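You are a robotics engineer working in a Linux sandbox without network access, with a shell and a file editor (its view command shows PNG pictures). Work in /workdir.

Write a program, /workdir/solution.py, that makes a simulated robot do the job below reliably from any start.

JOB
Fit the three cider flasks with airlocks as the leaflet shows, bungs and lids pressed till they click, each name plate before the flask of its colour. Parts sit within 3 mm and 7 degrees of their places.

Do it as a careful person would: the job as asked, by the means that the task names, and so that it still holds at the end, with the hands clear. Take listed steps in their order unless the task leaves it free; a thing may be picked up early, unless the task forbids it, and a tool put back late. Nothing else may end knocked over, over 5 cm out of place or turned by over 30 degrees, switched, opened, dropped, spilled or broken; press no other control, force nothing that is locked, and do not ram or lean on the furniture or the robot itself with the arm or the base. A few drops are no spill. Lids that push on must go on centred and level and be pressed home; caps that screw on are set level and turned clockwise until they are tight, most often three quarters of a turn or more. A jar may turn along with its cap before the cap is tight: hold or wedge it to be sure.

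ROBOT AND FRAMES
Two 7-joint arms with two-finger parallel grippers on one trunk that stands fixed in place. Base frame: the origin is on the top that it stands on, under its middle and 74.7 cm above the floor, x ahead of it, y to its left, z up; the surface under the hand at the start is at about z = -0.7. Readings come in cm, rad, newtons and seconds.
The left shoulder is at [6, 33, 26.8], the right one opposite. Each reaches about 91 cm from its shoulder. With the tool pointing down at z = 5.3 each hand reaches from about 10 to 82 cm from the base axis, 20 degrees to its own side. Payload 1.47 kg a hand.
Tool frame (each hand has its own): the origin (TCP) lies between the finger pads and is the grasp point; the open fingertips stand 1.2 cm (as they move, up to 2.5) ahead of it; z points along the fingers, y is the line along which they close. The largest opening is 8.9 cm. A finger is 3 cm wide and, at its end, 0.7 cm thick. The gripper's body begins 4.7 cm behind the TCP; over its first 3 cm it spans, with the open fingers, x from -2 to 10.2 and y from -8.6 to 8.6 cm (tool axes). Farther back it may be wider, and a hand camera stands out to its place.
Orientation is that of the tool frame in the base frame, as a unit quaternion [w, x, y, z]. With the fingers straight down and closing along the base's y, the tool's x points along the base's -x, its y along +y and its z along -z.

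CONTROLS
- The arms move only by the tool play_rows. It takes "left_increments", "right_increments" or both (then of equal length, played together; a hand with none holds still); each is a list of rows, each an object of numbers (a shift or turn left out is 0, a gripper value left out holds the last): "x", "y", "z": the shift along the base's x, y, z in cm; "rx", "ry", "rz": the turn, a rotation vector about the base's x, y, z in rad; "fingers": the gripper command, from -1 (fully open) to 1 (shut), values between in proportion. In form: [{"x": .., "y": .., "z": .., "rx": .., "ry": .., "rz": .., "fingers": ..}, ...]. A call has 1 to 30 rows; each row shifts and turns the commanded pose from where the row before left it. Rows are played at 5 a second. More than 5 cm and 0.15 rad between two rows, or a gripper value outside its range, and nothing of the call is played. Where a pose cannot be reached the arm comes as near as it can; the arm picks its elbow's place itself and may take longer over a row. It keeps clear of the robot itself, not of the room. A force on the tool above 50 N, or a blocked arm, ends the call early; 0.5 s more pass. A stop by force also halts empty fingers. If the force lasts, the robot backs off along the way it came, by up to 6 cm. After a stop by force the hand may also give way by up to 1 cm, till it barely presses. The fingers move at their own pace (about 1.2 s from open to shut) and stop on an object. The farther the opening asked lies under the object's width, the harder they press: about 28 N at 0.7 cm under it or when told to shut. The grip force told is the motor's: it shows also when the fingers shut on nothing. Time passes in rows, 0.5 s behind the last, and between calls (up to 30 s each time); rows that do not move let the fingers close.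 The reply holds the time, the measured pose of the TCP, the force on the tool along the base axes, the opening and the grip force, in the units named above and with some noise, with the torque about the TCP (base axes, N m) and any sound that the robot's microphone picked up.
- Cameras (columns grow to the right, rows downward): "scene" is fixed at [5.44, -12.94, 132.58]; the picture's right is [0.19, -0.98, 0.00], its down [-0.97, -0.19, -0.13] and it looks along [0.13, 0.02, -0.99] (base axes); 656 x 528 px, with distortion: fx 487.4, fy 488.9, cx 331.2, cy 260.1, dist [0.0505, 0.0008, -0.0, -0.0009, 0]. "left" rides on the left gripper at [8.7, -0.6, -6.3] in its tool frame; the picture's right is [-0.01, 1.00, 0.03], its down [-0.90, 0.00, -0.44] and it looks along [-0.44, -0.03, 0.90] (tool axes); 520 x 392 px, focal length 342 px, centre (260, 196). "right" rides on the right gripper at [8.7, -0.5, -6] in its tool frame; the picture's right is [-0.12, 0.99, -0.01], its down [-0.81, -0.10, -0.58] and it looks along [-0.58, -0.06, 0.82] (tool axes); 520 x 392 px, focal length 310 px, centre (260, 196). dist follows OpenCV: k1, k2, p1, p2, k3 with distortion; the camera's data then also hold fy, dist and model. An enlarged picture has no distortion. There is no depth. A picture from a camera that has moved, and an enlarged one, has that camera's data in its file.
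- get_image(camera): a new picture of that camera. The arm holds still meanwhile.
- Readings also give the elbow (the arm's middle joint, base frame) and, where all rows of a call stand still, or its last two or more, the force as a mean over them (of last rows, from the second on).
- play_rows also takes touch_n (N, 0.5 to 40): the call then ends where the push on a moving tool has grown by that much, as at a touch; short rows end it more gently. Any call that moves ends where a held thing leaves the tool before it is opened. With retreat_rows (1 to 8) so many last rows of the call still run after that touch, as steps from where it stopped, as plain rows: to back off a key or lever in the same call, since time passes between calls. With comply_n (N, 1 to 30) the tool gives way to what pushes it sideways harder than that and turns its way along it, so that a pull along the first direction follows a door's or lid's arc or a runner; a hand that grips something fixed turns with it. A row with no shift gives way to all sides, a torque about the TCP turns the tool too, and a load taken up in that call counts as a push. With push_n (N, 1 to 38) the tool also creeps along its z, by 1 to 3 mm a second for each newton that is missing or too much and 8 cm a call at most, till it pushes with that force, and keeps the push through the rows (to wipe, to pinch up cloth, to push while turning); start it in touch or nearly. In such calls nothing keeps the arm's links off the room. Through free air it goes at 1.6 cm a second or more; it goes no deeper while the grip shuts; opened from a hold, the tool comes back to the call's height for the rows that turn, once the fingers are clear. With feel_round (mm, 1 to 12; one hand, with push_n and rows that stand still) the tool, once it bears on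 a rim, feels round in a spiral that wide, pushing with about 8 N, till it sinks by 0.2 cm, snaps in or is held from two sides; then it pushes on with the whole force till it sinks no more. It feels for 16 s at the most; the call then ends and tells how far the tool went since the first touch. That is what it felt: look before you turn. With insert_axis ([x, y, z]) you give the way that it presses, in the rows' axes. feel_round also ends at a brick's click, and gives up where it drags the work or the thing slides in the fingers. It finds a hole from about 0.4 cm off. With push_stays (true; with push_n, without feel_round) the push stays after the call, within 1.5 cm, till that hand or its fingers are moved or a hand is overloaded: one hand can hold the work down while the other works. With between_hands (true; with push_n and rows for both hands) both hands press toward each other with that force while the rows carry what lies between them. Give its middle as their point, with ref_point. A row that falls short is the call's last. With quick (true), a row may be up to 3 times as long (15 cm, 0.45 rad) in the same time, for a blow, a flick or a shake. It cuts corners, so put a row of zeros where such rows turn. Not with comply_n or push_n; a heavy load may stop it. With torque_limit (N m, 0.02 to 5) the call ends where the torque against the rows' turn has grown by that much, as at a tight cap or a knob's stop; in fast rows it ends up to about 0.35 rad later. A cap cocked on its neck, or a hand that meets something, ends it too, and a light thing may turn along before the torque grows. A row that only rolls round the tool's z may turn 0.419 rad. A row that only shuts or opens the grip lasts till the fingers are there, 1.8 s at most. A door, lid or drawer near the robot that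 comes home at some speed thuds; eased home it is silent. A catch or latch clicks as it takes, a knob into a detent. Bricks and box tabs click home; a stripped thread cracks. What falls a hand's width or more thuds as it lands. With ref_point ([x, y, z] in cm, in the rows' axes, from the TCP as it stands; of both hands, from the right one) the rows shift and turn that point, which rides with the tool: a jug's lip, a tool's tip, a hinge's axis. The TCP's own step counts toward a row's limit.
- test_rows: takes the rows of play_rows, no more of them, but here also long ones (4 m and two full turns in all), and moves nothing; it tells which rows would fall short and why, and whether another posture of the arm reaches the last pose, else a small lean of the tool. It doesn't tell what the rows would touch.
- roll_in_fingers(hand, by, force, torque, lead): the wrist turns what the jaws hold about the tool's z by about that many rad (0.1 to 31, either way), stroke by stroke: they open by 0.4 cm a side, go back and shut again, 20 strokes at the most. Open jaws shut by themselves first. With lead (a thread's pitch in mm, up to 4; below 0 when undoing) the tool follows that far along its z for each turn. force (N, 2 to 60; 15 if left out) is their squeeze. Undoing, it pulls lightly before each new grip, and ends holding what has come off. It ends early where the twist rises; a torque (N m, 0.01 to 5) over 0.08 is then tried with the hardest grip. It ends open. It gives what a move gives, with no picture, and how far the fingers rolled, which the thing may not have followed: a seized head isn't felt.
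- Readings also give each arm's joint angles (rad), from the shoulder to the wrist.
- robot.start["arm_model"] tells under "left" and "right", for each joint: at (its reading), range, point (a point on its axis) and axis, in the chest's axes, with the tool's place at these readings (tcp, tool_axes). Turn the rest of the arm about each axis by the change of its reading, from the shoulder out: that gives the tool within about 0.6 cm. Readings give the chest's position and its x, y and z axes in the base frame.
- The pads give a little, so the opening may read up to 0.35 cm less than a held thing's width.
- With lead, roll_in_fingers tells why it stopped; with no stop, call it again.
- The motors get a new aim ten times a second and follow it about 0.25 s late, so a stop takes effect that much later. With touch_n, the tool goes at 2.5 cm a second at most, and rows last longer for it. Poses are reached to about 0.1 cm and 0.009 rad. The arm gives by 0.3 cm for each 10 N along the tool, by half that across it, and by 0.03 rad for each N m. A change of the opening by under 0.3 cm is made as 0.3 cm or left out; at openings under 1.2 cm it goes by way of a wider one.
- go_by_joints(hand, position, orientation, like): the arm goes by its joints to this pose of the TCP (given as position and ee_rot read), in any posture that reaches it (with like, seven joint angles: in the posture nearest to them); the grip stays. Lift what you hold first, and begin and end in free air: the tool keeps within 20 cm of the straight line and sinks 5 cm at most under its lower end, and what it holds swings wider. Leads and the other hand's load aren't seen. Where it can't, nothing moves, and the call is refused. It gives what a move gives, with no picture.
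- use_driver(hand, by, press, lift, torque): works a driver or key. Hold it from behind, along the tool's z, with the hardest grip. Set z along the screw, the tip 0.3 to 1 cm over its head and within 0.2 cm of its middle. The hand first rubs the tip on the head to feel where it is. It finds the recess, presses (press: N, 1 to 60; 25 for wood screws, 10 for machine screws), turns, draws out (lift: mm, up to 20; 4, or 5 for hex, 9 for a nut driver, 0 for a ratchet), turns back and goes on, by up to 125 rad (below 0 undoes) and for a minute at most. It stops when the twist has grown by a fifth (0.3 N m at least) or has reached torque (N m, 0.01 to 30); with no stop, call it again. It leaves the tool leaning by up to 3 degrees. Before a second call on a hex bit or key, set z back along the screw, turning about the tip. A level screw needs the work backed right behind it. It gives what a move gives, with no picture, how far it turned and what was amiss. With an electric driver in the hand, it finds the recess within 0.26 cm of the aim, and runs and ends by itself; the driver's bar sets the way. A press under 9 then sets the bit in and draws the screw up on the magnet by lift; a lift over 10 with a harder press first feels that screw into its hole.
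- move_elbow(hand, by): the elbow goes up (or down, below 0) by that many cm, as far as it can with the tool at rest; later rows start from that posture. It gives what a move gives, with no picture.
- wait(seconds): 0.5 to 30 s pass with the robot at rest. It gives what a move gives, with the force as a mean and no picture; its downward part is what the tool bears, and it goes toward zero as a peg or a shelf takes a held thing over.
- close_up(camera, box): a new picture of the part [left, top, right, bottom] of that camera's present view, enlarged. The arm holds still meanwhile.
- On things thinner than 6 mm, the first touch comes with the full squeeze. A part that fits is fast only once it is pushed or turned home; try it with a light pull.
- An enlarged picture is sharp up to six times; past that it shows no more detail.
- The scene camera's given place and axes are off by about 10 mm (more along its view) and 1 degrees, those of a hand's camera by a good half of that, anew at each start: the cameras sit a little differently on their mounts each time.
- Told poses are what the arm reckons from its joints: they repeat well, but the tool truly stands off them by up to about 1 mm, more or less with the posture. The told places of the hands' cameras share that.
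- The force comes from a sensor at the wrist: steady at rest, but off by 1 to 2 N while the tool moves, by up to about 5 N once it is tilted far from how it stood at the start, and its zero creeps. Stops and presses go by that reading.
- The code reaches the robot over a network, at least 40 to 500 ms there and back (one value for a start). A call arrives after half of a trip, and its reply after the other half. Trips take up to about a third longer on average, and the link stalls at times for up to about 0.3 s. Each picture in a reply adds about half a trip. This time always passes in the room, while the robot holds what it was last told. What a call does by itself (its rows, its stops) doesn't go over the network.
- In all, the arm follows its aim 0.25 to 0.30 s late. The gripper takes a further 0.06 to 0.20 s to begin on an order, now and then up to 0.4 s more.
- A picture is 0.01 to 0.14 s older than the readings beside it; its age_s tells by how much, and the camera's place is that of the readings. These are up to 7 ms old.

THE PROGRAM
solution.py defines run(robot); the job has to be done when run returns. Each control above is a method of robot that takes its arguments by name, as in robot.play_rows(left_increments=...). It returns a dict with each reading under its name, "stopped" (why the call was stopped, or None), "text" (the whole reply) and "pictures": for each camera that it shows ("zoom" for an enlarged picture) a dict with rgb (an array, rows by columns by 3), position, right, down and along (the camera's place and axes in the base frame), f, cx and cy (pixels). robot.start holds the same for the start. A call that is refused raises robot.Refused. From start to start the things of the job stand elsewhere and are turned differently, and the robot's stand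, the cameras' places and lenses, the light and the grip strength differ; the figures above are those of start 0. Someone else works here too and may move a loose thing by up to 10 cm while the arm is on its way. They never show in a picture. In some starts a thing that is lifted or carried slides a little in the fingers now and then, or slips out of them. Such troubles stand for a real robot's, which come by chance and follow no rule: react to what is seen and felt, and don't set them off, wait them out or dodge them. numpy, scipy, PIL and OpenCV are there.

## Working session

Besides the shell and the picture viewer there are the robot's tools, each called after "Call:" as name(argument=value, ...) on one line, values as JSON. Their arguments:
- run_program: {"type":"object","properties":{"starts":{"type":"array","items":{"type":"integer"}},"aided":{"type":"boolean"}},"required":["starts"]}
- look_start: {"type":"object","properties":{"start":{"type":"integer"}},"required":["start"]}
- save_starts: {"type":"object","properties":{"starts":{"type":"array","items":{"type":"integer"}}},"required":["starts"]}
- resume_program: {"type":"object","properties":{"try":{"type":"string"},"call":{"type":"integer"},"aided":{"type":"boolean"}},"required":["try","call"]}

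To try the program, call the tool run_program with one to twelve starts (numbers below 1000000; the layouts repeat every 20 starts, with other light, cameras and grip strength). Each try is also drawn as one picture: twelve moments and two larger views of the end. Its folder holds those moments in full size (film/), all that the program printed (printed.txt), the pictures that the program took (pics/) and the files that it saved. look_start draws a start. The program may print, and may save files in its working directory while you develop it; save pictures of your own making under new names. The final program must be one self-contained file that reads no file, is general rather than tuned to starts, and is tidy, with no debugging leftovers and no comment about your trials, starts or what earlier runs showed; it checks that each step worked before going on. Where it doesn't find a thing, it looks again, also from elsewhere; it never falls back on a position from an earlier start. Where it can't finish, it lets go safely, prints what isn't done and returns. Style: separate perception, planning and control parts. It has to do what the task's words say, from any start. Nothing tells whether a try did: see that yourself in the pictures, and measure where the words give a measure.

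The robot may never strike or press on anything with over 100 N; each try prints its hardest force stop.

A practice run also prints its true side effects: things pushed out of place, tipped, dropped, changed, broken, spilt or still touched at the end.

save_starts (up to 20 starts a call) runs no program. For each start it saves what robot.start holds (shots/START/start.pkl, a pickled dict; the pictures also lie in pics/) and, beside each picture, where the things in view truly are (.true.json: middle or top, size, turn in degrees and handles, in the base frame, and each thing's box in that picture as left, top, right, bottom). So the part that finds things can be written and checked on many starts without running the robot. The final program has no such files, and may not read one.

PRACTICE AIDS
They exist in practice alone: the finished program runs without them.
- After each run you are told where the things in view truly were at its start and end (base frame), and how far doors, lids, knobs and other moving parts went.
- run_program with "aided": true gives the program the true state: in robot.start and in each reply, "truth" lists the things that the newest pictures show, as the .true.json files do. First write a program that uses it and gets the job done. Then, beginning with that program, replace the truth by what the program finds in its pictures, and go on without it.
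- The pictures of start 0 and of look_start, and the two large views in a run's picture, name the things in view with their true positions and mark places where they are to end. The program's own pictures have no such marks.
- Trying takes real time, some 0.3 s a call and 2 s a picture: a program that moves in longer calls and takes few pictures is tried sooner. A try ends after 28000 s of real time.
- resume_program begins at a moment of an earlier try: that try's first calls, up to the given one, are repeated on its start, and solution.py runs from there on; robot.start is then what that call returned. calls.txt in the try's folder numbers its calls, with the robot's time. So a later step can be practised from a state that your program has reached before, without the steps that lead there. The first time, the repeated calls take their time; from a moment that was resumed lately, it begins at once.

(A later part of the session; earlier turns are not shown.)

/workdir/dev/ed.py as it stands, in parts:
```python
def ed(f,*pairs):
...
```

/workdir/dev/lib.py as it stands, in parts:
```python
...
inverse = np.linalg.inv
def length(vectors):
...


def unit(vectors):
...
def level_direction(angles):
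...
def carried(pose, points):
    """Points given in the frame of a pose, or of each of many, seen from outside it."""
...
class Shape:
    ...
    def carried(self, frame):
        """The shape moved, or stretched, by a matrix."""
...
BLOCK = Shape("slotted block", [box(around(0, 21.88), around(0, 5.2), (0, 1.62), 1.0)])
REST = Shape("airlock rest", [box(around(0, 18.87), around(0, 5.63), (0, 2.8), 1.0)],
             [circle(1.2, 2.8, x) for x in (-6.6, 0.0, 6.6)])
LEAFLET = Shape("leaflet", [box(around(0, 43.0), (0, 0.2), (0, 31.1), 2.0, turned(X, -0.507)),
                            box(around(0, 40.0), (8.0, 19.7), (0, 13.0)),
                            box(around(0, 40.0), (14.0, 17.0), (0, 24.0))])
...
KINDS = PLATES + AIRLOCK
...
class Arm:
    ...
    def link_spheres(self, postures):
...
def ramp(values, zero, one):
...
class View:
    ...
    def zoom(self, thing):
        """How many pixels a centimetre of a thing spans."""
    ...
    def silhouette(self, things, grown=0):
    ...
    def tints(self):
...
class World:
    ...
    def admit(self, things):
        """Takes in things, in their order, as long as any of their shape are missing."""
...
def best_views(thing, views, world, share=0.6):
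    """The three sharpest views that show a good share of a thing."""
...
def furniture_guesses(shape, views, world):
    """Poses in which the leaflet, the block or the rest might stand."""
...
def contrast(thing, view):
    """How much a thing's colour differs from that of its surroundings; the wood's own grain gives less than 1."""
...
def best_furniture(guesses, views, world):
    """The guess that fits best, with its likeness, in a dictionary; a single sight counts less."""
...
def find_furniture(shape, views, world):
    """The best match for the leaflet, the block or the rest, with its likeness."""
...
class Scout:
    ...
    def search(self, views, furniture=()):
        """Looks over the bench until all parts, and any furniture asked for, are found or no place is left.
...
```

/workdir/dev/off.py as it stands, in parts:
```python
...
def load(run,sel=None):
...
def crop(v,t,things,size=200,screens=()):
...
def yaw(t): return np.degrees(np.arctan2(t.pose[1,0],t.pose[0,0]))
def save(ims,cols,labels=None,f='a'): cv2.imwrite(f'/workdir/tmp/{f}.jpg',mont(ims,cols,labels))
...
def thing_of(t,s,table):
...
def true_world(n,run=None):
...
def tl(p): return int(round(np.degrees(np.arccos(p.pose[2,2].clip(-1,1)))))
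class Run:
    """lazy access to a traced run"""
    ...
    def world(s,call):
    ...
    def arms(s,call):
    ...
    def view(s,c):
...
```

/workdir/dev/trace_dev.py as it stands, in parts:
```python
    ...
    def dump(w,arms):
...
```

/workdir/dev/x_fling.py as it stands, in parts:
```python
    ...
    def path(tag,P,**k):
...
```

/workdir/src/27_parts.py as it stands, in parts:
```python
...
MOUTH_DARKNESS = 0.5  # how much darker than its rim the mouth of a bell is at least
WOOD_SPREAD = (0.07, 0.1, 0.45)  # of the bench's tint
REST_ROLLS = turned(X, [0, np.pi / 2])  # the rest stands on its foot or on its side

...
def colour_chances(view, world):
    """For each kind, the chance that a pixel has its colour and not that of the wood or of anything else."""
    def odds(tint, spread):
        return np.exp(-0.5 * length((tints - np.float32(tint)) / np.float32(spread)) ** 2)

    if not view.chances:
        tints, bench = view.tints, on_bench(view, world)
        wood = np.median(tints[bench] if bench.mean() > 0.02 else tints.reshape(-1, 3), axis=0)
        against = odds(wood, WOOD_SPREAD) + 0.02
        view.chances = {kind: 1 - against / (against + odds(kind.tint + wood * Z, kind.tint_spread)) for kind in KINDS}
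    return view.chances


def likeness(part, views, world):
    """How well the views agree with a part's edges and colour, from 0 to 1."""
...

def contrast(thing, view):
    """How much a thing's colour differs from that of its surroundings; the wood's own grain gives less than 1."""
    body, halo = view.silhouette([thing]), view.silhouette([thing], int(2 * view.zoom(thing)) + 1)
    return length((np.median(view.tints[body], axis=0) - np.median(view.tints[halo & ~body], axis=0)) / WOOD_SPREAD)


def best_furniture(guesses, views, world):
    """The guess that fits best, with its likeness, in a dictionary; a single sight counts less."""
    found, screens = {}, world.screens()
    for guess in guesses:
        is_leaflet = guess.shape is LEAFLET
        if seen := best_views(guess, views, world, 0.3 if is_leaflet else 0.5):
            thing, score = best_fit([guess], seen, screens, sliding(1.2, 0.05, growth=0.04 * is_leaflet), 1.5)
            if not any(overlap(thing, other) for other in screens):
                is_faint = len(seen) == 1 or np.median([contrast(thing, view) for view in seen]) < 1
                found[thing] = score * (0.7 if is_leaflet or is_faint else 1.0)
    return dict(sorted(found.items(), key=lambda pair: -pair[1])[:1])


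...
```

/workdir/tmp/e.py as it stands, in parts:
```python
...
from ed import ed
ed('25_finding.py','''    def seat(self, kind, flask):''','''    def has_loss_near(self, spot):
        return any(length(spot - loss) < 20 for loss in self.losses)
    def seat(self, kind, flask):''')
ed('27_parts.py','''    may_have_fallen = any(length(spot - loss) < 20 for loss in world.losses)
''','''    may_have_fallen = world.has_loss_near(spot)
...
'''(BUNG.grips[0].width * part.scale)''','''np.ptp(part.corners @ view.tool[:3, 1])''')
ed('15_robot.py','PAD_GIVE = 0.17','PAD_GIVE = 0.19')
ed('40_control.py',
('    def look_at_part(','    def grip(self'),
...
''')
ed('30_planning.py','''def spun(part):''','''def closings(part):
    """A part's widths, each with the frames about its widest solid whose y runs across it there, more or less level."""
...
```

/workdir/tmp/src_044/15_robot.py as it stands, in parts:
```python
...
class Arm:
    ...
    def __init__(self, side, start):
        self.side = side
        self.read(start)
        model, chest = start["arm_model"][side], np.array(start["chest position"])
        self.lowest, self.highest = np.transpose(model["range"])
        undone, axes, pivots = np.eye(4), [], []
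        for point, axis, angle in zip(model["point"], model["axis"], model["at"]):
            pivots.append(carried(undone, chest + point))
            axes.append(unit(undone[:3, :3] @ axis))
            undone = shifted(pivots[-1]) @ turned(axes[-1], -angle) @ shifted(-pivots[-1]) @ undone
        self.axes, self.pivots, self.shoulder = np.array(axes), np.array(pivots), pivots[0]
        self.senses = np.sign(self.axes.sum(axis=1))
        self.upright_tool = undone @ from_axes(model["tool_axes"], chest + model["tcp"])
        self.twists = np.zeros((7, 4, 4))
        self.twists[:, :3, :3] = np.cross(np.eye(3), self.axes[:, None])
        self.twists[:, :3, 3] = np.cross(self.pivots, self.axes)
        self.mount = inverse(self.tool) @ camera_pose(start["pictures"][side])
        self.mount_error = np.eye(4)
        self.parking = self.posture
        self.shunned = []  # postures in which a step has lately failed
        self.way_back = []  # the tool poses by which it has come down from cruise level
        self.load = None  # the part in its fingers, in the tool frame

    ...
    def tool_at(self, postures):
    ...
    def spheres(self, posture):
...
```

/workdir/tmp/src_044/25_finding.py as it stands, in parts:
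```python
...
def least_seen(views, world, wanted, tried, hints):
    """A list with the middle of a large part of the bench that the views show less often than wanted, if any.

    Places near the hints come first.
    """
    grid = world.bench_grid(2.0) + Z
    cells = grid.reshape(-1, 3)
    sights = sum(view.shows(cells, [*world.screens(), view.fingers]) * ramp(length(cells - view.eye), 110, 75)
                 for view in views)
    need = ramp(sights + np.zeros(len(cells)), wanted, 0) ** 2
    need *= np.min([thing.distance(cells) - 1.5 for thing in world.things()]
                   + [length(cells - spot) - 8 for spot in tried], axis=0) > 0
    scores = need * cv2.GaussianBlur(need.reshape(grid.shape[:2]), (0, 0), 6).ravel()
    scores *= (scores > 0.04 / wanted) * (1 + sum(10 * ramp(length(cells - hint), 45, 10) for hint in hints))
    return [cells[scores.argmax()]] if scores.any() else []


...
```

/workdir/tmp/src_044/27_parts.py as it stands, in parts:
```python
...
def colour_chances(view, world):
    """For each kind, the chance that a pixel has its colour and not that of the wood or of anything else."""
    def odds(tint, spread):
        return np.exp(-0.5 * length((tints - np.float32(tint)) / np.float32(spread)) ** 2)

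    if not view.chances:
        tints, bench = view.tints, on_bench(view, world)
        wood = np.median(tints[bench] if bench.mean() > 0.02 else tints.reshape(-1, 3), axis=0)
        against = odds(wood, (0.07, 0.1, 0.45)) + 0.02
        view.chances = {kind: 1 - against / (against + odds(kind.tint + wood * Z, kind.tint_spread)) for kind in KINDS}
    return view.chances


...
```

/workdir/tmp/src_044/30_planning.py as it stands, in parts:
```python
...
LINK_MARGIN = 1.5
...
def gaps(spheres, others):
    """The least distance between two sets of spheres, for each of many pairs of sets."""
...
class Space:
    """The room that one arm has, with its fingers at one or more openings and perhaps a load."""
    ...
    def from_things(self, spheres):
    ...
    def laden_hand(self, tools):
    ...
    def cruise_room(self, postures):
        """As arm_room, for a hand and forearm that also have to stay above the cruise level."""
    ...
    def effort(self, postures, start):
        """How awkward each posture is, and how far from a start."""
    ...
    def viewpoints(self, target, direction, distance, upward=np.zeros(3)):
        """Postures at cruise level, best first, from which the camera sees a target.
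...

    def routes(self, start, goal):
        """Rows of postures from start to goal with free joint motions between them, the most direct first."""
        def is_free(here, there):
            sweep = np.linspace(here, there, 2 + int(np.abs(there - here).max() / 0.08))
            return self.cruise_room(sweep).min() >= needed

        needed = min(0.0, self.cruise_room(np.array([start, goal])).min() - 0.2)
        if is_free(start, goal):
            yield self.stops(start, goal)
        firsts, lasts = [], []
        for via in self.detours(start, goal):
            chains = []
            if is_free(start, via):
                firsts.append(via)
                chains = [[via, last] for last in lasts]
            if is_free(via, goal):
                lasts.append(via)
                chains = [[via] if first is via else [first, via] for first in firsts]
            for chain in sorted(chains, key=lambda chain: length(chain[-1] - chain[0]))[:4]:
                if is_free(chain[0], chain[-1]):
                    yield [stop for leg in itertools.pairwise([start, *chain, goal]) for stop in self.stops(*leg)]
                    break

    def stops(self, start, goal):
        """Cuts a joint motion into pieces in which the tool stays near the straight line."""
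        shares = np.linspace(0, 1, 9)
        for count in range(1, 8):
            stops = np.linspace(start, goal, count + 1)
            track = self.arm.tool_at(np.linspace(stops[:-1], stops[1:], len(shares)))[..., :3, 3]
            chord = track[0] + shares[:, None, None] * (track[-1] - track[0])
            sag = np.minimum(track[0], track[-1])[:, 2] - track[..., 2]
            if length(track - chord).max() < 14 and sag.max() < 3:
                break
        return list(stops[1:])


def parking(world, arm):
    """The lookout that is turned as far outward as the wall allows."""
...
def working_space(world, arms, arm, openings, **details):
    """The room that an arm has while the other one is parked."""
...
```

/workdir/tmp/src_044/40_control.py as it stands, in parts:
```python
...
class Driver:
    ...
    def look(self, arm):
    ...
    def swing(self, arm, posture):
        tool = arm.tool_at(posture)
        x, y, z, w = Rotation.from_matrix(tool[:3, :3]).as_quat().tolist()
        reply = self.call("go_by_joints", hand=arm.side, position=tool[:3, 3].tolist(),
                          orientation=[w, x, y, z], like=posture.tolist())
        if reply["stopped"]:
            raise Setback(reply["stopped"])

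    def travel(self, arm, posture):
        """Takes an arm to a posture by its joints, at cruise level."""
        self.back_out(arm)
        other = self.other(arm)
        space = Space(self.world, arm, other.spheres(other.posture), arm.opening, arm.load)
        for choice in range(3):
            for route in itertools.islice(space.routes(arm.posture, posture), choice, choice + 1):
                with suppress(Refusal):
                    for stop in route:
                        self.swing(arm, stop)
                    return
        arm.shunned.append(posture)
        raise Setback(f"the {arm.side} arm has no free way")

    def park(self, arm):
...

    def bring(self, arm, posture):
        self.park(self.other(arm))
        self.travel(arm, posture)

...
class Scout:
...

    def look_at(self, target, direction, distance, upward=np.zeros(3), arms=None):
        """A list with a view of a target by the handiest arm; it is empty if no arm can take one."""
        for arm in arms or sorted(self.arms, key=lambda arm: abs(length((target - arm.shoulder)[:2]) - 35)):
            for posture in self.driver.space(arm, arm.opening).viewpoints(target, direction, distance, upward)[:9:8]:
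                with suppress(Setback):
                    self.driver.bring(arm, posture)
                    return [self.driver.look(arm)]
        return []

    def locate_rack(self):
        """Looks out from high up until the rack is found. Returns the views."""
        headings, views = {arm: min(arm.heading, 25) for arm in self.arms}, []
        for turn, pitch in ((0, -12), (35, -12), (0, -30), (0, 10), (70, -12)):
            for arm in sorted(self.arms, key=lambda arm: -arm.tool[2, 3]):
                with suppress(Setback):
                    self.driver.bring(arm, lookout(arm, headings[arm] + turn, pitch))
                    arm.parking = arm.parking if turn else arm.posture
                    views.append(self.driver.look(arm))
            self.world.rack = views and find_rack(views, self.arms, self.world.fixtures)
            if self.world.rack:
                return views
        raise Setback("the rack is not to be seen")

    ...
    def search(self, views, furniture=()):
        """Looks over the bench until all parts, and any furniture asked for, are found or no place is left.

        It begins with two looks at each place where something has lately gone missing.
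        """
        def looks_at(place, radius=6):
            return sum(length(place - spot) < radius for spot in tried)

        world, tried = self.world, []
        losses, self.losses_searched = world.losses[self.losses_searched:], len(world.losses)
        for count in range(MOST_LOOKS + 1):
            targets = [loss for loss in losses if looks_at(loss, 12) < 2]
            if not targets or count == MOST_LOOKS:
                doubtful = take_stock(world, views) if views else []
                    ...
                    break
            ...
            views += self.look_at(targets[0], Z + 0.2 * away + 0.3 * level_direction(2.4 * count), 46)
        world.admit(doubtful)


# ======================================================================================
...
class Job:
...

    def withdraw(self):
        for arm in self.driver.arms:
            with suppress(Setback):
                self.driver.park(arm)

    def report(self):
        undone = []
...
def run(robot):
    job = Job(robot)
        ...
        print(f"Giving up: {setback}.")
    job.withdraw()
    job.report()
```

```bash
cd /workdir/dev; cat > t1.py <<'E'
from off import *
ims=[]
for run,shape in (('024_start101',BLOCK),('023_start115',REST),('024_start110',REST),('042_start129',BLOCK)):
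    R=Run(run); c=int(re.search(r'^ *(\d+) +\d+ next_transfer',R.txt,re.M)[1]); w=R.world(c); V=[R.view(k) for k in sorted(R.logs) if k<=c]
    T=[t for l in R.logs.values() for t in l.get('truth') or [] if t['name']==shape.name]
    w.loose=[t for t in w.loose if t.shape is not shape]
    (t,l),=find_furniture(shape,V,w).items(); print(run,t.middle,round(yaw(t)),tl(t),l,T[:1])
    TT=[thing_of(T[0],w.rack.scale,w.table)] if T else []
    for g in TT+furniture_guesses(shape,V,w)[:9]:
        print('  ',g.middle,round(yaw(g)),[(a.middle,round(yaw(a)),round(float(b),2),np.array([contrast(a,v) for v in best_views(a,V,w,.5)])) for a,b in best_furniture([g],V,w).items()])
    ims+=[crop(v,t,[t],300) for v in (best_views(t,V,w,.5)*2)[:2]]
save(ims,4)
E
python t1.py
```

```text
024_start101 [27.09  7.21 -0.01] 26 0 0.399599508466939 [{'name': 'slotted block', 'centre': [19.6, 3.5, 0.0], 'size': [20.2, 4.8, 1.5], 'yaw': -155.0, 'tilt': 0, 'foot_top_z': [-0.8, 0.7]}]
   [19.6  3.5  0. ] -155 [(array([19.55,  3.59,  0.  ]), -155, 0.34, array([1.1 , 0.62]))]
   [ 6.47 -2.57 -0.01] 25 []
   [13.    0.46 -0.01] 25 [(array([13.08, -1.4 , -0.01]), 27, 0.19, array([0.56, 0.68]))]
   [19.53  3.48 -0.01] 25 [(array([19.54,  3.59, -0.01]), 25, 0.34, array([1.1 , 0.62]))]
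   [19.4   3.67 -0.01] 25 [(array([19.54,  3.58, -0.01]), 25, 0.34, array([1.1 , 0.62]))]
   [25.95  6.67 -0.01] 25 [(array([24.39,  5.9 , -0.01]), 26, 0.28, array([0.79, 0.53]))]
   [32.49  9.66 -0.01] 25 [(array([30.76,  9.35, -0.01]), 31, 0.26, array([1.14, 0.91, 0.9 ]))]
   [12.93  0.61 -0.01] 25 []
   [19.47  3.6  -0.01] 25 [(array([19.54,  3.58, -0.01]), 25, 0.34, array([1.1 , 0.62]))]
   [26.01  6.6  -0.01] 25 [(array([27.09,  7.21, -0.01]), 26, 0.4, array([1.27, 1.05, 0.59]))]
023_start115 [28.99  9.29  2.75] -95 90 0.4021694557680538 [{'name': 'airlock rest', 'centre': [23.7, 9.5, 1.2], 'size': [19.7, 5.9, 2.9], 'yaw': -94.0, 'tilt': 0, 'foot_top_z': [-0.2, 2.7]}]
   [23.7  9.5  1.2] -94 [(array([23.68,  9.47,  1.2 ]), -94, 0.35, array([0.88, 0.77, 1.03]))]
   [23.    9.    1.28] 90 [(array([23.71,  9.44,  1.28]), 86, 0.35, array([0.83, 0.77, 1.03]))]
   [27.    9.    2.75] -90 [(array([28.98,  9.17,  2.75]), -95, 0.4, array([1.07, 1.03]))]
   [17.    2.    1.28] 0 [(array([16.04,  3.89,  1.28]), -4, 0.13, array([0.56, 1.12, 0.46]))]
   [30.   -4.    2.75] 170 [(array([28.98, -4.24,  2.75]), 164, 0.14, array([0.13, 0.15, 0.79]))]
   [ 48.   -42.     1.28] -90 [(array([ 46.77, -39.89,   1.28]), -87, 0.14, array([0.34, 0.51, 0.38]))]
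   [20.    6.    2.75] -90 [(array([17.7 ,  5.15,  2.75]), -94, 0.16, array([0.1 , 0.62, 0.46]))]
   [30.    2.    1.28] 0 [(array([30.14,  1.66,  1.28]), -2, 0.15, array([0.07, 0.14, 0.23]))]
   [ 25.   -48.     2.75] -55 [(array([ 24.24, -48.42,   2.75]), -60, 0.25, array([0.25, 0.62, 0.55]))]
   [ 23.   -53.     1.28] 120 [(array([ 21.4 , -54.15,   1.28]), 120, 0.32, array([0.54, 1.18, 0.28]))]
024_start110 [69.81  1.86  0.92] -2 0 0.3015505940278156 [{'name': 'airlock rest', 'centre': [65.1, 4.7, 2.2], 'size': [17.5, 5.2, 2.6], 'yaw': 178.0, 'tilt': 90, 'foot_top_z': [-0.4, 4.8]}]
   [65.1  4.7  2.2] 178 [(array([65.08,  4.66,  2.2 ]), 178, 0.29, array([0.55, 1.28, 0.88]))]
   [65.    2.    0.92] 5 [(array([61.7 ,  1.05,  0.92]), -1, 0.28, array([1.03, 1.19, 1.16]))]
   [65.    2.    2.23] 0 [(array([65.09,  4.64,  2.23]), -2, 0.28, array([0.51, 0.89, 0.79]))]
   [ 9.   -9.    0.92] 180 [(array([10.1 , -8.74,  0.92]), 176, 0.1, array([0.15, 0.29, 0.42]))]
   [  6.   -12.     2.23] 0 [(array([ 4.58, -8.73,  2.23]), 1, 0.14, array([0.07, 0.43, 0.65]))]
   [59.   10.    0.92] -90 [(array([56.84, 11.16,  0.92]), -93, 0.07, array([0.48, 0.16, 0.8 ]))]
   [ 31.   -12.     2.23] 0 [(array([ 31.5 , -12.34,   2.23]), 0, 0.1, array([0.56, 0.36, 0.18]))]
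   [20.   -9.    0.92] 180 []
   [ 22.   -12.     2.23] 0 [(array([ 21.84, -12.05,   2.23]), -3, 0.1, array([0.18, 0.42, 0.3 ]))]
   [  0.   -16.     0.92] -175 [(array([ -0.84, -15.39,   0.92]), -177, 0.1, array([0.63, 0.19, 0.22]))]
042_start129 [ 62.47 -50.83   0.86] 125 0 0.4819283928347061 [{'name': 'slotted block', 'centre': [61.4, -51.8, 0.8], 'size': [23.6, 5.6, 1.7], 'yaw': -53.0, 'tilt': 0, 'foot_top_z': [0.0, 1.7]}]
   [ 61.4 -51.8   0.8] -53 [(array([ 62.48, -50.88,   0.8 ]), -55, 0.48, array([1.31]))]
   [ 61.28 -51.86   0.86] 126 [(array([ 62.47, -50.83,   0.86]), 125, 0.48, array([1.3]))]
   [ 56.35 -45.06   0.86] 126 [(array([ 55.45, -44.13,   0.86]), 128, 0.28, array([2.03]))]
   [ 51.43 -38.25   0.86] 126 []
   [ 71.92 -65.65   0.86] 127 [(array([ 70.38, -63.8 ,   0.86]), 123, 0.26, array([0.46, 0.38]))]
   [ 66.83 -58.96   0.86] 127 [(array([ 67.87, -59.63,   0.86]), 121, 0.3, array([1.52, 0.87]))]
   [ 61.74 -52.28   0.86] 127 [(array([ 62.16, -50.95,   0.86]), 122, 0.47, array([1.58]))]
   [ 66.45 -58.64   0.86] 127 [(array([ 66.16, -57.18,   0.86]), 122, 0.33, array([1.46]))]
   [ 61.44 -51.9    0.86] 127 [(array([ 62.45, -50.79,   0.86]), 125, 0.46, array([1.28]))]
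   [ 56.44 -45.15   0.86] 127 [(array([ 57.75, -44.19,   0.86]), 126, 0.28, array([1.25, 0.96]))]
```

View /workdir/tmp/a.jpg

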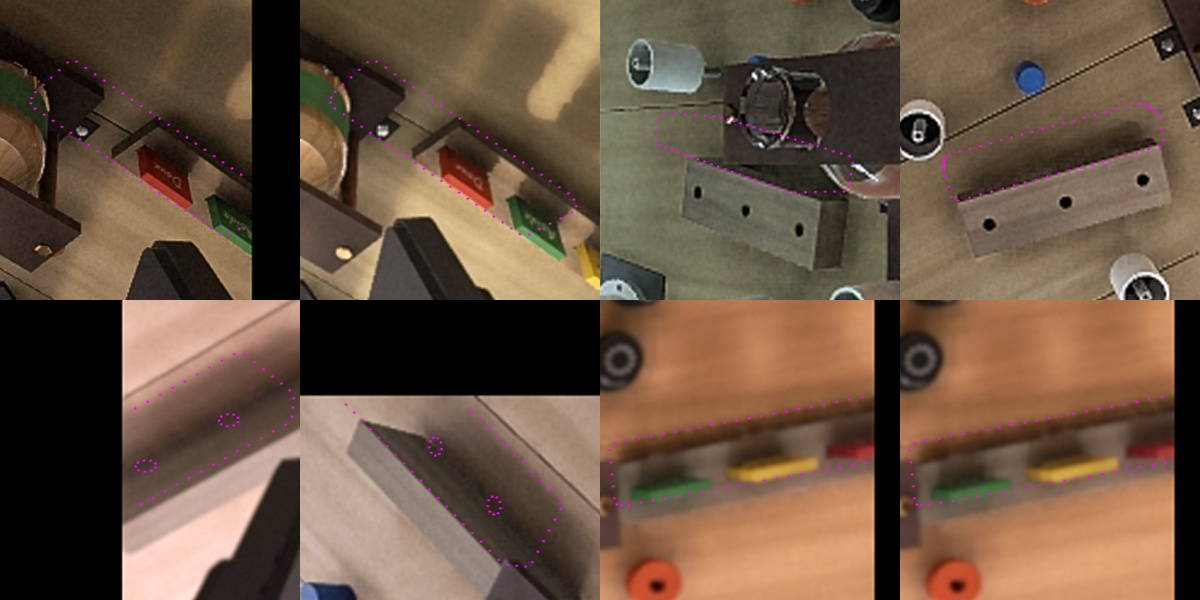

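```bash
cd /workdir/dev; cat > t2.py <<'E'
from ed import ed
ed('27_parts.py',
('def contrast(','def best_furniture('),
'''def greyness(thing, view):
    """How much less red and yellow a thing is than the wood round it."""
    body, halo = view.silhouette([thing]), view.silhouette([thing], int(2 * view.zoom(thing)) + 1)
    return (np.median(view.tints[halo & ~body], axis=0) - np.median(view.tints[body], axis=0))[:2].sum()


''',
'''    """The guess that fits best, with its likeness, in a dictionary; a single sight counts less."""''',
'''    """The guess that fits best, with its likeness. A single sight counts less, as does the colour of the wood."""''',
'''                is_faint = len(seen) == 1 or np.median([contrast(thing, view) for view in seen]) < 1
                found[thing] = score * (0.7 if is_leaflet or is_faint else 1.0)
''','''                grey = 0.0 if is_leaflet or len(seen) == 1 else np.mean([greyness(thing, view) for view in seen])
                found[thing] = score * (0.7 + 0.3 * ramp(grey, 0.02, 0.08))
''',
'''WOOD_SPREAD = (0.07, 0.1, 0.45)  # of the bench's tint
''','',
'odds(wood, WOOD_SPREAD)','odds(wood, (0.07, 0.1, 0.45))')
E
python t2.py; cd ..; python dev/build.py dev/x_dev.py; cd dev; ./par.sh rest_test.py | awk '{printf "%s:%s/%s,%s/%s,b%s/%s  ", substr($1,6),$5,$7,$10,$12,$15,$16; if (NR%3==0) print ""}'
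```

```text
2491 lines
102:0.1/0.52,0.1/0.52,b0.1/0.46  103:0.2/0.50,0.2/0.50,b0.0/0.55  101:0.1/0.36,0.1/0.36,b0.2/0.34  
104:0.2/0.52,0.2/0.52,b0.1/0.52  106:0.1/0.62,0.1/0.62,b0.1/0.50  107:0.2/0.47,0.2/0.47,b0.3/0.52  
108:0.3/0.50,0.3/0.50,b0.1/0.34  109:0.2/0.51,0.1/0.64,b0.1/0.35  120:0.1/0.50,0.1/0.50,b0.5/0.52  
122:0.8/0.47,0.8/0.47,b0.0/0.39  128:0.2/0.49,0.2/0.49,b0.3/0.47  125:0.1/0.44,0.1/0.48,b0.4/0.34  
121:38.6/0.41,0.1/0.27,b0.4/0.33  129:0.2/0.50,0.2/0.48,b1.5/0.48  123:0.1/0.49,0.1/0.49,b0.1/0.43  
124:0.1/0.48,0.1/0.48,b1.6/0.47  126:0.2/0.55,0.2/0.55,b0.1/0.50  127:0.1/0.45,0.1/0.45,b0.2/0.53  
115:0.1/0.50,0.1/0.50,b0.5/0.42  110:0.1/0.37,0.1/0.37,b0.2/0.50  112:0.1/0.55,0.1/0.55,b0.2/0.60  
111:0.2/0.51,0.2/0.49,b0.0/0.60  113:0.2/0.52,0.2/0.52,b0.1/0.46  114:77.3/0.44,33.4/0.38,b0.3/0.53  
117:0.2/0.54,0.2/0.54,b0.1/0.59  118:0.2/0.47,0.2/0.47,b0.1/0.49  119:0.2/0.49,0.1/0.49,b0.2/0.40  
132:0.1/0.52,0.1/0.53,b0.3/0.38  136:0.1/0.46,0.1/0.46,b0.2/0.54  130:24.1/0.26,19.9/0.29,b0.0/0.59  
131:0.2/0.37,0.2/0.41,b0.0/0.38  133:0.1/0.56,0.1/0.56,b0.1/0.48  134:33.2/0.39,33.2/0.39,b0.3/0.47  
```

```bash
cd /workdir/dev; cat > t2.py <<'E'
from ed import ed
ed('27_parts.py',
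('def greyness(','def best_furniture('),
'''def contrast(thing, view):
    """How much a thing's tint differs from that of the wood round it, in units of the wood's own spread."""
    body, halo = view.silhouette([thing]), view.silhouette([thing], int(2 * view.zoom(thing)) + 1)
    return length((np.median(view.tints[body], axis=0) - np.median(view.tints[halo & ~body], axis=0)) / WOOD_SPREAD)


''',
'''                grey = 0.0 if is_leaflet or len(seen) == 1 else np.mean([greyness(thing, view) for view in seen])
                found[thing] = score * (0.7 + 0.3 * ramp(grey, 0.02, 0.08))
''','''                stands_out = ramp(np.mean([contrast(thing, view) for view in seen]), 0.3, 0.6)
                found[thing] = score * (0.7 if is_leaflet or len(seen) == 1 else 0.7 + 0.3 * stands_out)
''',
'''REST_ROLLS =''','''WOOD_SPREAD = (0.07, 0.1, 0.45)  # of the bench's tint
REST_ROLLS =''',
'odds(wood, (0.07, 0.1, 0.45))','odds(wood, WOOD_SPREAD)')
E
python t2.py; cd ..; python dev/build.py dev/x_dev.py; cd dev; ./par.sh rest_test.py | awk '{printf "%s:%s/%s,%s/%s,b%s/%s  ", substr($1,6),$5,$7,$10,$12,$15,$16; if (NR%3==0) print ""}'
```

```text
2492 lines
102:0.1/0.52,0.1/0.52,b0.1/0.46  103:0.2/0.50,0.2/0.50,b0.0/0.55  101:0.1/0.52,0.1/0.52,b0.2/0.49  
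104:0.2/0.52,0.2/0.52,b0.1/0.52  106:0.1/0.62,0.1/0.62,b0.1/0.50  107:0.2/0.47,0.2/0.47,b0.3/0.52  
108:0.3/0.50,0.3/0.50,b0.1/0.49  109:0.2/0.57,0.1/0.64,b0.1/0.50  120:0.1/0.50,0.1/0.50,b0.5/0.52  
122:0.8/0.47,0.8/0.47,b0.0/0.39  128:0.2/0.49,0.2/0.49,b0.3/0.47  125:0.1/0.44,0.1/0.48,b0.4/0.49  
121:0.1/0.49,0.1/0.39,b0.4/0.47  129:0.2/0.50,0.2/0.48,b1.5/0.48  123:0.1/0.49,0.1/0.49,b0.1/0.43  
124:0.1/0.48,0.1/0.48,b1.6/0.47  126:0.2/0.55,0.2/0.55,b0.1/0.50  127:0.1/0.45,0.1/0.45,b0.2/0.53  
115:0.1/0.50,0.1/0.50,b0.5/0.56  110:0.1/0.40,0.1/0.40,b0.2/0.50  112:0.1/0.55,0.1/0.55,b0.2/0.60  
111:0.2/0.51,0.2/0.49,b0.0/0.60  113:0.2/0.52,0.2/0.52,b0.1/0.46  114:36.8/0.45,36.8/0.45,b0.3/0.53  
117:0.2/0.54,0.2/0.54,b0.1/0.59  118:0.2/0.47,0.2/0.47,b0.1/0.49  119:0.2/0.49,0.1/0.49,b0.2/0.57  
132:0.1/0.52,0.1/0.53,b0.3/0.54  136:0.1/0.46,0.1/0.46,b0.2/0.54  130:17.3/0.34,0.2/0.49,b0.0/0.59  
131:0.2/0.46,0.2/0.51,b0.0/0.54  133:0.1/0.56,0.1/0.56,b0.1/0.48  134:37.2/0.49,37.2/0.49,b0.3/0.51  
```

```bash
cd /workdir/dev; cat > t1.py <<'E'
from off import *
for n in range(20):
    w,A,V=true_world(n)
    P=np.array([carried(inverse(w.rack.pose),t.middle) for t in w.loose if t.shape is not LEAFLET])
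    B=np.array([t.middle for t in w.loose if t.shape in KINDS])
    print(n,'x',P[:,0].min().round(),P[:,0].max().round(),'y',P[:,1].min().round(),P[:,1].max().round(),'r',length(P[:,:2]).max().round(),'| base xmin',B[B[:,0].argmin()][:2],'wall gap',[(48.8-carried(inverse(w.rack.pose),a.shoulder)[1]).round().item() for a in A.values()])
E
python t1.py; cat dry.py | cut -c1-200 | head -70
```

```text
0 x -54.0 52.0 y -17.0 26.0 r 54.0 | base xmin [12.2 18.9] wall gap [69.0, 81.0]
1 x -55.0 49.0 y -24.0 25.0 r 57.0 | base xmin [-6.4 22. ] wall gap [76.0, 19.0]
2 x -51.0 50.0 y -21.0 21.0 r 52.0 | base xmin [ 0.7 10. ] wall gap [63.0, 68.0]
3 x -47.0 45.0 y -20.0 21.0 r 51.0 | base xmin [9.4 4.9] wall gap [75.0, 69.0]
4 x -52.0 50.0 y -17.0 21.0 r 52.0 | base xmin [15.3  3.7] wall gap [73.0, 76.0]
5 x -42.0 56.0 y -15.0 23.0 r 57.0 | base xmin [  2.1 -85.4] wall gap [71.0, 63.0]
6 x -51.0 47.0 y -23.0 23.0 r 52.0 | base xmin [ 9.7 -4.5] wall gap [71.0, 79.0]
7 x -42.0 45.0 y -23.0 31.0 r 45.0 | base xmin [10.2 -1.9] wall gap [68.0, 82.0]
8 x -50.0 48.0 y -22.0 24.0 r 51.0 | base xmin [11.7 20.3] wall gap [77.0, 73.0]
9 x -52.0 48.0 y -7.0 21.0 r 53.0 | base xmin [ 2.8 19.4] wall gap [44.0, 82.0]
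10 x -55.0 40.0 y -18.0 24.0 r 55.0 | base xmin [-6.9 -9.9] wall gap [77.0, 11.0]
11 x -48.0 53.0 y -14.0 30.0 r 53.0 | base xmin [-15.9   3.5] wall gap [81.0, 15.0]
12 x -50.0 47.0 y -20.0 30.0 r 50.0 | base xmin [12.3  2.2] wall gap [60.0, 75.0]
13 x -46.0 53.0 y -10.0 29.0 r 54.0 | base xmin [17.7 68.7] wall gap [73.0, 78.0]
14 x -52.0 44.0 y -24.0 27.0 r 54.0 | base xmin [ 10.8 -15.3] wall gap [71.0, 80.0]
15 x -46.0 49.0 y -17.0 26.0 r 49.0 | base xmin [14.5  5.8] wall gap [68.0, 76.0]
16 x -43.0 44.0 y -19.0 25.0 r 46.0 | base xmin [  3.8 -60.2] wall gap [73.0, 61.0]
17 x -36.0 47.0 y -20.0 28.0 r 47.0 | base xmin [ 9.9 -9.5] wall gap [65.0, 76.0]
18 x -44.0 52.0 y -18.0 21.0 r 53.0 | base xmin [12.6  7.6] wall gap [70.0, 79.0]
19 x -55.0 44.0 y -17.0 22.0 r 55.0 | base xmin [  6.5 -74.1] wall gap [80.0, 70.0]
"""logic test without pictures or physics"""
from mock import *
from rec import Rec, watchdog
import trace_dev
n=int(sys.argv[1]); watchdog(400)
W,A,V=full_world(n); G=lib.__dict__; m=Mock(surveys()[n]); robot=Rec(m)
G['find_rack']=lambda *a:W.rack; G['calibrate']=lambda r,*a,**k:r; G['match_plates']=lambda *a:PLATES
def ts(w,v):
    if not w.loose and not w.fitted: w.loose+=W.loose
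    return {}
G['take_stock']=ts; G['follow_up']=lambda *a:None; G['has_stayed']=lambda *a:True; G['find_held']=G['find_standing']=lambda p,*v:p; G['rack_offset']=lambda *a:np.eye(4); G['find_seated']=lambda s,*a:s
def sink(d,a,g,f): d.move(a,g); d.clicks+=f>35; return 0.0
Driver.sink=sink; sf=Driver.set_fingers
def fingers(d,a,o):
    grip=sys._getframe(2).f_code.co_name=='grip' and len(a.way_back)>1
    m.state[a.side+'_gripper_force']=20*grip; sf(d,a,o+(sys._getframe(2).f_locals['self'].kind.squeeze if grip else 0))
Driver.set_fingers=fingers
trace_dev.install(G,robot); t=time.time(); lib.run(robot); print(len(robot.calls),time.time()-t)
```

```bash
cd /workdir/dev; cat > t2.py <<'E'
from ed import ed
ed('25_finding.py',
'''    Places near the hints come first.
''','''    Places near the hints come first, then those near the rack.
''',
'''    scores *= (scores > 0.04 / wanted) * (1 + sum(10 * ramp(length(cells - hint), 45, 10) for hint in hints))
''','''    chances = 0.01 + ramp(length(cells - world.rack.middle), 70, 45)
    scores *= (scores > 0.04 / wanted) * (chances + sum(10 * ramp(length(cells - hint), 45, 10) for hint in hints))
''')
ed('15_robot.py',
'''        self.way_back = []''','''        self.trail = []  # the postures from which it has set out on long moves
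        self.way_back = []''')
ed('30_planning.py',
'''    def routes(self, start, goal):
        """Rows of postures from start to goal with free joint motions between them, the most direct first."""
        def is_free(here, there):
            sweep = np.linspace(here, there, 2 + int(np.abs(there - here).max() / 0.08))
            return self.cruise_room(sweep).min() >= needed
''','''    def routes(self, start, goal, trail=()):
        """Rows of postures from start to goal with free joint motions between them, the most direct first.

        The last ones begin by going back along the trail by which the arm has come.
        """
        def is_free(here, there, leeway=0.0):
            sweep = np.linspace(here, there, 2 + int(np.abs(there - here).max() / 0.08))
            return self.cruise_room(sweep).min() >= needed - leeway
''',
'''for stop in self.stops(*leg)]
                    break
''','''for stop in self.stops(*leg)]
                    break
        for count, earlier in enumerate(trail):
            if is_free(start, earlier, LINK_MARGIN * (earlier is trail[-1])):
                yield from (self.stops(start, earlier) + route for route in self.routes(earlier, goal, trail[:count]))
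                break
''')
ed('40_control.py',
'''        tool = arm.tool_at(posture)
        x, y, z, w =''','''        arm.trail.append(arm.posture)
        tool = arm.tool_at(posture)
        x, y, z, w =''',
'space.routes(arm.posture, posture), choice','space.routes(arm.posture, posture, arm.trail), choice')
E
python t2.py; cd ..; python dev/build.py dev/x_dev.py; cd dev; cat > t1.py <<'E'
from off import *
for run,c in (('044_start130',43),('044_start131',40),('044_start131',66)):
    R=Run(run); w=R.world(c); A=R.arms(c); a=A[1]; C=R.L['calls']; last=np.array(R.L['start']['right_joint angles']); trail=[]
    for i,(n,k,r) in enumerate(C[:c]):
        if n=='go_by_joints' and k['hand']=='right': trail.append(last)
        if isinstance(r,dict) and 'right_joint angles' in r: last=np.array(r['right_joint angles'])
    sp=Space(w,a,A[0].spheres(A[0].posture),a.opening)
    print('rooms as driven',np.array([sp.cruise_room(np.linspace(p,q,20)).min() for p,q in itertools.pairwise(trail[-10:]+[a.posture])]))
    t=time.time(); r=next(sp.routes(a.posture,a.parking,trail),None); print(run,r and len(r),time.time()-t)
for run,c in (('044_start131',27),('028_start111',27),('044_start130',34),('042_start121',30)):
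    R=Run(run); w=R.world(c); V=[R.view(k) for k in sorted(R.logs) if k<=c]; A=R.arms(c); tried=[]
    for count in range(4):
        T=least_seen(V,w,2.5,tried,[]); tried+=T; away=unit((T[0]-w.rack.middle)*(1,1,0)); s=''
        for arm in sorted(A, key=lambda arm: abs(length((T[0] - arm.shoulder)[:2]) - 35)):
            arm.posture=arm.parking; sp=working_space(w,A,arm,8.8)
            for q in sp.viewpoints(T[0],Z+0.2*away+0.3*level_direction(2.4*(count+1)),46)[:9:8]:
                r=next(sp.routes(arm.parking,q),None); s+=' %s e%.1f %s'%(arm.side[0],sp.effort(q[None],arm.parking)[0],r and '%d/%.1f'%(len(r),length(np.diff([arm.parking,*r],axis=0)).sum()))
        print(run,T[0],s)
E
python t1.py
```

```text
2502 lines
rooms as driven [ 0.29  0.29  0.29  0.29  0.29  0.29 -1.36 -1.36 -3.83  0.29]
044_start130 None 3.0144331455230713
rooms as driven [0.3 0.3 0.3 0.3 0.3 0.3 0.3 0.3 0.3 0.3]
044_start131 5 0.933060884475708
rooms as driven [0.3  0.3  0.3  0.3  0.3  0.3  0.3  0.3  0.29 0.13]
044_start131 6 0.7237374782562256
044_start131 [-15.37  -3.68   0.8 ]  r e1.1 None r e1.2 None l e1.4 4/8.4 l e1.5 3/2.5
044_start131 [-12.23 -23.83   0.8 ]  r e1.8 None r e1.5 None l e1.3 5/5.6 l e1.5 None
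044_start131 [ -8.58 -31.99   0.8 ]  r e2.1 None r e2.0 3/4.0 l e1.3 3/3.9 l e2.0 3/3.8
044_start131 [-11.03   4.15   0.8 ]  l e1.3 4/6.7 l e1.5 5/4.7 r e1.2 None r e1.6 None
028_start111 [-13.33  -1.64   1.02]  r e1.1 None r e1.6 5/5.7 l e1.3 5/7.5 l e1.5 3/2.5
028_start111 [ -6.67 -31.97   1.02]  r e1.9 None r e1.7 None l e1.8 5/6.8 l e1.8 4/2.7
028_start111 [-21.32  -1.28   1.02]  r e1.3 None r e1.9 4/6.0 l e1.5 2/3.1 l e1.6 2/2.9
028_start111 [-7.82 32.15  1.02]  l e1.0 1/2.2 l e1.2 1/1.7 r e0.8 None r e0.9 2/2.5
044_start130 [-16.35  -1.23   0.44]  r e1.3 None r e0.9 None l e1.3 4/6.4 l e1.5 2/2.4
044_start130 [-16.15  30.77   0.44]  l e1.2 2/2.7 l e1.7 4/5.4 r e0.9 2/2.2 r e1.3 None
044_start130 [ -6.54 -31.29   0.44]  r e2.1 3/4.7 r e1.7 None l e1.8 5/6.8 l e1.6 4/5.2
044_start130 [-24.33   0.82   0.44]  l e1.4 2/2.1 l e1.4 2/2.5 r e1.0 None r e1.1 2/2.2
042_start121 [94.82 47.31  0.23]  l e0.6 2/1.9 l e1.8 2/3.7
042_start121 [-6.85  3.03  0.23]  l e1.3 4/6.0 l e1.9 4/7.2 r e1.0 2/2.5 r e1.6 4/4.7
042_start121 [96.1  17.8   0.23]  l e1.1 2/2.0 l e1.0 2/2.3 r e0.4 1/1.7 r e2.4 2/3.8
042_start121 [103.04  45.22   0.23]  l e0.7 2/2.2 l e1.4 2/3.0
```

```bash
cd /workdir/dev; cat > t1.py <<'E'
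from off import *
import os
if not os.path.exists('/workdir/tmp/gbj.pkl'):
    D=[]
    for p in sorted(glob.glob('/workdir/runs/0[234]*/log.pkl')):
        L=pickle.load(open(p,'rb'))
        for n,k,r in L.get('calls',[]):
            if n=='go_by_joints' and isinstance(r,dict): D.append((k['like'],r[k['hand']+'_joint angles']))
    pickle.dump(np.array(D),open('/workdir/tmp/gbj.pkl','wb'))
D=pickle.load(open('/workdir/tmp/gbj.pkl','rb')); Q=D[:,0]; dev=np.abs(D[:,1]-D[:,0]).max(1); print(len(D),np.percentile(dev,[50,90,99,100]))
for j in range(7):
    print('q%d'%(j+1),' '.join('%.1f:%d/%.2f/%.2f'%(lo,m.sum(),np.median(dev[m]),np.percentile(dev[m],95)) for lo in np.arange(-3,3,0.75) if (m:=(Q[:,j]>=lo)&(Q[:,j]<lo+.75)).any()))
for i in np.argsort(-dev)[:14]: print(Q[i],D[i,1])
E
python t1.py
```

```text
3048 [0.03 0.11 0.42 2.58]
q1 -3.0:24/0.03/0.12 -2.2:69/0.05/0.14 -1.5:625/0.07/0.16 -0.8:843/0.02/0.23 0.0:846/0.02/0.11 0.8:530/0.04/0.15 1.5:98/0.04/0.11 2.2:13/0.07/0.09
q2 -1.5:104/0.03/0.23 -0.8:1832/0.03/0.14 0.0:1083/0.03/0.17 0.8:29/0.02/0.35
q3 -3.0:6/0.06/0.06 -2.2:42/0.04/0.10 -1.5:77/0.03/0.09 -0.8:970/0.02/0.16 0.0:1739/0.03/0.15 0.8:180/0.02/0.16 1.5:27/0.02/0.06 2.2:7/0.07/0.44
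q4 0.0:1/0.05/0.05 0.8:1529/0.04/0.17 1.5:1364/0.02/0.13 2.2:154/0.02/0.07
q5 -3.0:1/0.05/0.05 -2.2:6/0.03/0.10 -1.5:23/0.04/0.22 -0.8:1187/0.02/0.16 0.0:1804/0.03/0.15 0.8:27/0.03/0.09
q6 -1.5:1/0.05/0.05 -0.8:10/0.02/0.10 0.0:122/0.02/0.10 0.8:876/0.02/0.15 1.5:1969/0.03/0.16 2.2:70/0.04/0.11
q7 -3.0:107/0.02/0.08 -2.2:172/0.02/0.09 -1.5:275/0.02/0.10 -0.8:694/0.02/0.17 0.0:1177/0.05/0.18 0.8:266/0.02/0.08 1.5:227/0.02/0.12 2.2:130/0.02/0.09
[ 1.32 -0.74  1.32  1.24  0.07  0.55  0.47] [-0.55 -0.73 -1.26  1.19 -2.34  1.55  0.91]
[ 1.23 -1.05  0.08  1.77  0.41  0.64 -0.4 ] [ 2.33 -0.98  0.07  1.7  -1.11  0.98  0.48]
[ 0.39 -1.1   0.42  0.8  -0.42  1.17 -0.29] [ 0.67 -0.86  1.09  0.74 -1.32  1.45 -0.11]
[ 1.35  0.01 -0.    1.64  0.    1.49  0.04] [ 0.5   0.02  0.85  1.64 -0.01  1.49  0.05]
[-0.04  0.02 -0.15  1.01  0.02  1.91  0.71] [-0.64  0.02  0.47  1.02  0.    1.91  0.71]
[ 0.7   1.27  2.71  1.61 -0.1   1.85 -0.94] [ 0.12  0.94  2.49  1.59  0.36  1.93 -1.44]
[ 0.87 -0.01 -0.    1.67  0.    1.48  0.03] [ 0.29 -0.02  0.57  1.67  0.01  1.49  0.03]
[-0.04  0.02  0.    1.64  0.    1.48 -0.04] [-0.6   0.02  0.56  1.64 -0.01  1.48 -0.04]
[-0.04  0.01 -0.03  1.24 -0.    1.75 -0.03] [-0.59  0.01  0.53  1.24 -0.01  1.75 -0.03]
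[ 0.69  0.   -0.02  1.72  0.    1.42  0.67] [ 0.14  0.    0.53  1.72 -0.    1.42  0.68]
[-0.04  0.01  0.    1.65  0.    1.48  0.74] [-0.58  0.01  0.55  1.65 -0.01  1.48  0.75]
[ 0.2   0.92  2.05  1.06  1.27  2.52 -0.43] [ 0.09  0.61  1.57  1.05  1.81  2.84 -0.44]
[ 1.27  0.59 -0.19  0.98 -0.    1.07  0.22] [ 1.51  0.12 -0.29  1.51 -0.07  1.02  0.2 ]
[-0.2  -0.03  0.06  1.28 -0.    1.9   0.  ] [ 0.31 -0.03 -0.44  1.28 -0.02  1.9   0.02]
```

```bash
cd /workdir/dev; cat > t2.py <<'E'
from ed import ed
ed('30_planning.py',
'''        The last ones begin by going back along the trail by which the arm has come.
''','''        The last ones begin by going back along the arm's trail; an empty hand can pass where it has come.
''',
'LINK_MARGIN * (earlier is trail[-1])','FAR * (earlier is trail[-1] and not len(self.load))',
'''    def stops(self, start, goal):''','''    def is_roundabout(self, start, goal):
        """Whether the way from one posture to another is much longer than the straight one, if there is any."""
        route = next(self.routes(start, goal), None)
        return not route or length(np.diff([start, *route], axis=0)).sum() > length(goal - start) + 1.0

    def stops(self, start, goal):''')
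ed('40_control.py',
('    def look_at(','    def locate_rack'),
'''    def viewpoints(self, arms, *view):
        """Arms and postures for a view. Those come last that take the arm a long way round from its parking."""
        remote = []
        for arm in arms:
            space = self.driver.space(arm, arm.opening)
            for posture in space.viewpoints(*view)[:9:8]:
                if space.is_roundabout(arm.parking, posture):
                    remote.append((arm, posture))
                else:
                    yield arm, posture
        yield from remote

    def look_at(self, target, direction, distance, upward=np.zeros(3), arms=None):
        """A list with a view of a target by the handiest arm; it is empty if no arm can take one."""
        arms = arms or sorted(self.arms, key=lambda arm: abs(length((target - arm.shoulder)[:2]) - 35))
        for arm, posture in self.viewpoints(arms, target, direction, distance, upward):
            with suppress(Setback):
                self.driver.bring(arm, posture)
                return [self.driver.look(arm)]
        return []

''',
'''        world.admit(doubtful)
''','''        world.admit(doubtful)
        self.driver.withdraw()
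''',
'''    def withdraw(self):
        for arm in self.driver.arms:
            with suppress(Setback):
                self.driver.park(arm)

''','',
'    job.withdraw()','    job.driver.withdraw()',
'''    def bring(self, arm, posture):''','''    def withdraw(self):
        for arm in self.arms:
            with suppress(Setback):
                self.park(arm)

    def bring(self, arm, posture):''')
E
python t2.py; cd ..; python dev/build.py dev/x_dev.py; cd dev; grep -n "withdraw" trace_dev.py prep.py x_*.py; cat > t1.py <<'E'
from off import *
for run,c in (('044_start130',43),):
    R=Run(run); w=R.world(c); A=R.arms(c); a=A[1]; C=R.L['calls']; last=np.array(R.L['start']['right_joint angles']); trail=[]
    for i,(n,k,r) in enumerate(C[:c]):
        if n=='go_by_joints' and k['hand']=='right': trail.append(last)
        if isinstance(r,dict) and 'right_joint angles' in r: last=np.array(r['right_joint angles'])
    sp=Space(w,a,A[0].spheres(A[0].posture),a.opening)
    t=time.time(); r=next(sp.routes(a.posture,a.parking,trail),None); print(run,r and len(r),time.time()-t)
    for p,q in itertools.pairwise(trail[-4:]):
        S=np.linspace(p,q,20); L=a.link_spheres(S); H=sp.laden_hand(a.tool_at(S)); print('things',sp.from_things(L[:,4:]).min(),sp.from_things(H).min(),'robot',gaps(L[:,4:],sp.robot).min(),gaps(H,sp.robot).min())
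E
python t1.py; cd ../tmp; for n in 11 1; do (timeout 500 python ../dev/dry.py $n > d$n.txt; grep -c . d$n.txt; grep "Setback\|Giving\|Not done\|All three\|Error" d$n.txt | sort | uniq -c; tail -1 d$n.txt) & done; wait
```

```text
2520 lines
044_start130 6 3.230984687805176
things 2.790166856743408 5.0 robot 16.46424455165394 8.999668167871196
things 2.790245931378049 5.0 robot 9.14350325737454 7.489319712285896
things 2.790261410700108 3.8204463644047495 robot -0.32698741113327046 4.693944027820201
37
  79    0 rack_offset [0. 0. 0.] 
203
      1 All three flasks are fitted.
437 14.380428791046143Traceback (most recent call last):
  File "/workdir/tmp/../dev/dry.py", line 18, in <module>
    trace_dev.install(G,robot); t=time.time(); lib.run(robot); print(len(robot.calls),time.time()-t)
                                               ~~~~~~~^^^^^^^
  File "/workdir/dev/lib.py", line 2516, in run
    job.work()
    ~~~~~~~~^^
  File "/workdir/dev/lib.py", line 2498, in work
    self.fill(plates[flask], flask)
    ~~~~~~~~~^^^^^^^^^^^^^^^^^^^^^^
  File "/workdir/dev/lib.py", line 2491, in fill
    if (kind, flask) in self.world.fitted or not self.attempt(kind, flask):
                                                 ~~~~~~~~~~~~^^^^^^^^^^^^^
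  File "/workdir/dev/lib.py", line 2467, in attempt
    fitter.seat()
    ~~~~~~~~~~~^^
  File "/workdir/dev/lib.py", line 2423, in seat
    if insert(place) or has_clicked():
       ~~~~~~^^^^^^^
  File "/workdir/dev/trace_dev.py", line 21, in g
    t=time.process_time(); r=f(*a,**k); t=time.process_time()-t
                             ~^^^^^^^^
  File "/workdir/dev/lib.py", line 2372, in insert_edge_on
    driver.move(arm, at_level(arm.tool, over[2, 3]))
    ~~~~~~~~~~~^^^^^^^^^^^^^^^^^^^^^^^^^^^^^^^^^^^^^
  File "/workdir/dev/lib.py", line 1994, in move
    return not self.play(arm, rows, **options)["stopped"]
               ~~~~~~~~~^^^^^^^^^^^^^^^^^^^^^^
  File "/workdir/dev/lib.py", line 1981, in play
    reply = self.call("play_rows", **{f"{arm.side}_increments": rows[first:first + 30]}, **options)
  File "/workdir/dev/lib.py", line 1959, in call
    reply = getattr(self.robot, control)(**arguments)
  File "/workdir/dev/rec.py", line 18, in f
    try: r=getattr(s.r,n)(**k)
           ~~~~~~~~~~~~~~^^^^^
  File "/workdir/dev/mock.py", line 21, in play_rows
    q=a.follow(a.posture,P); assert q is not None
                                    ^^^^^^^^^^^^^
AssertionError
```

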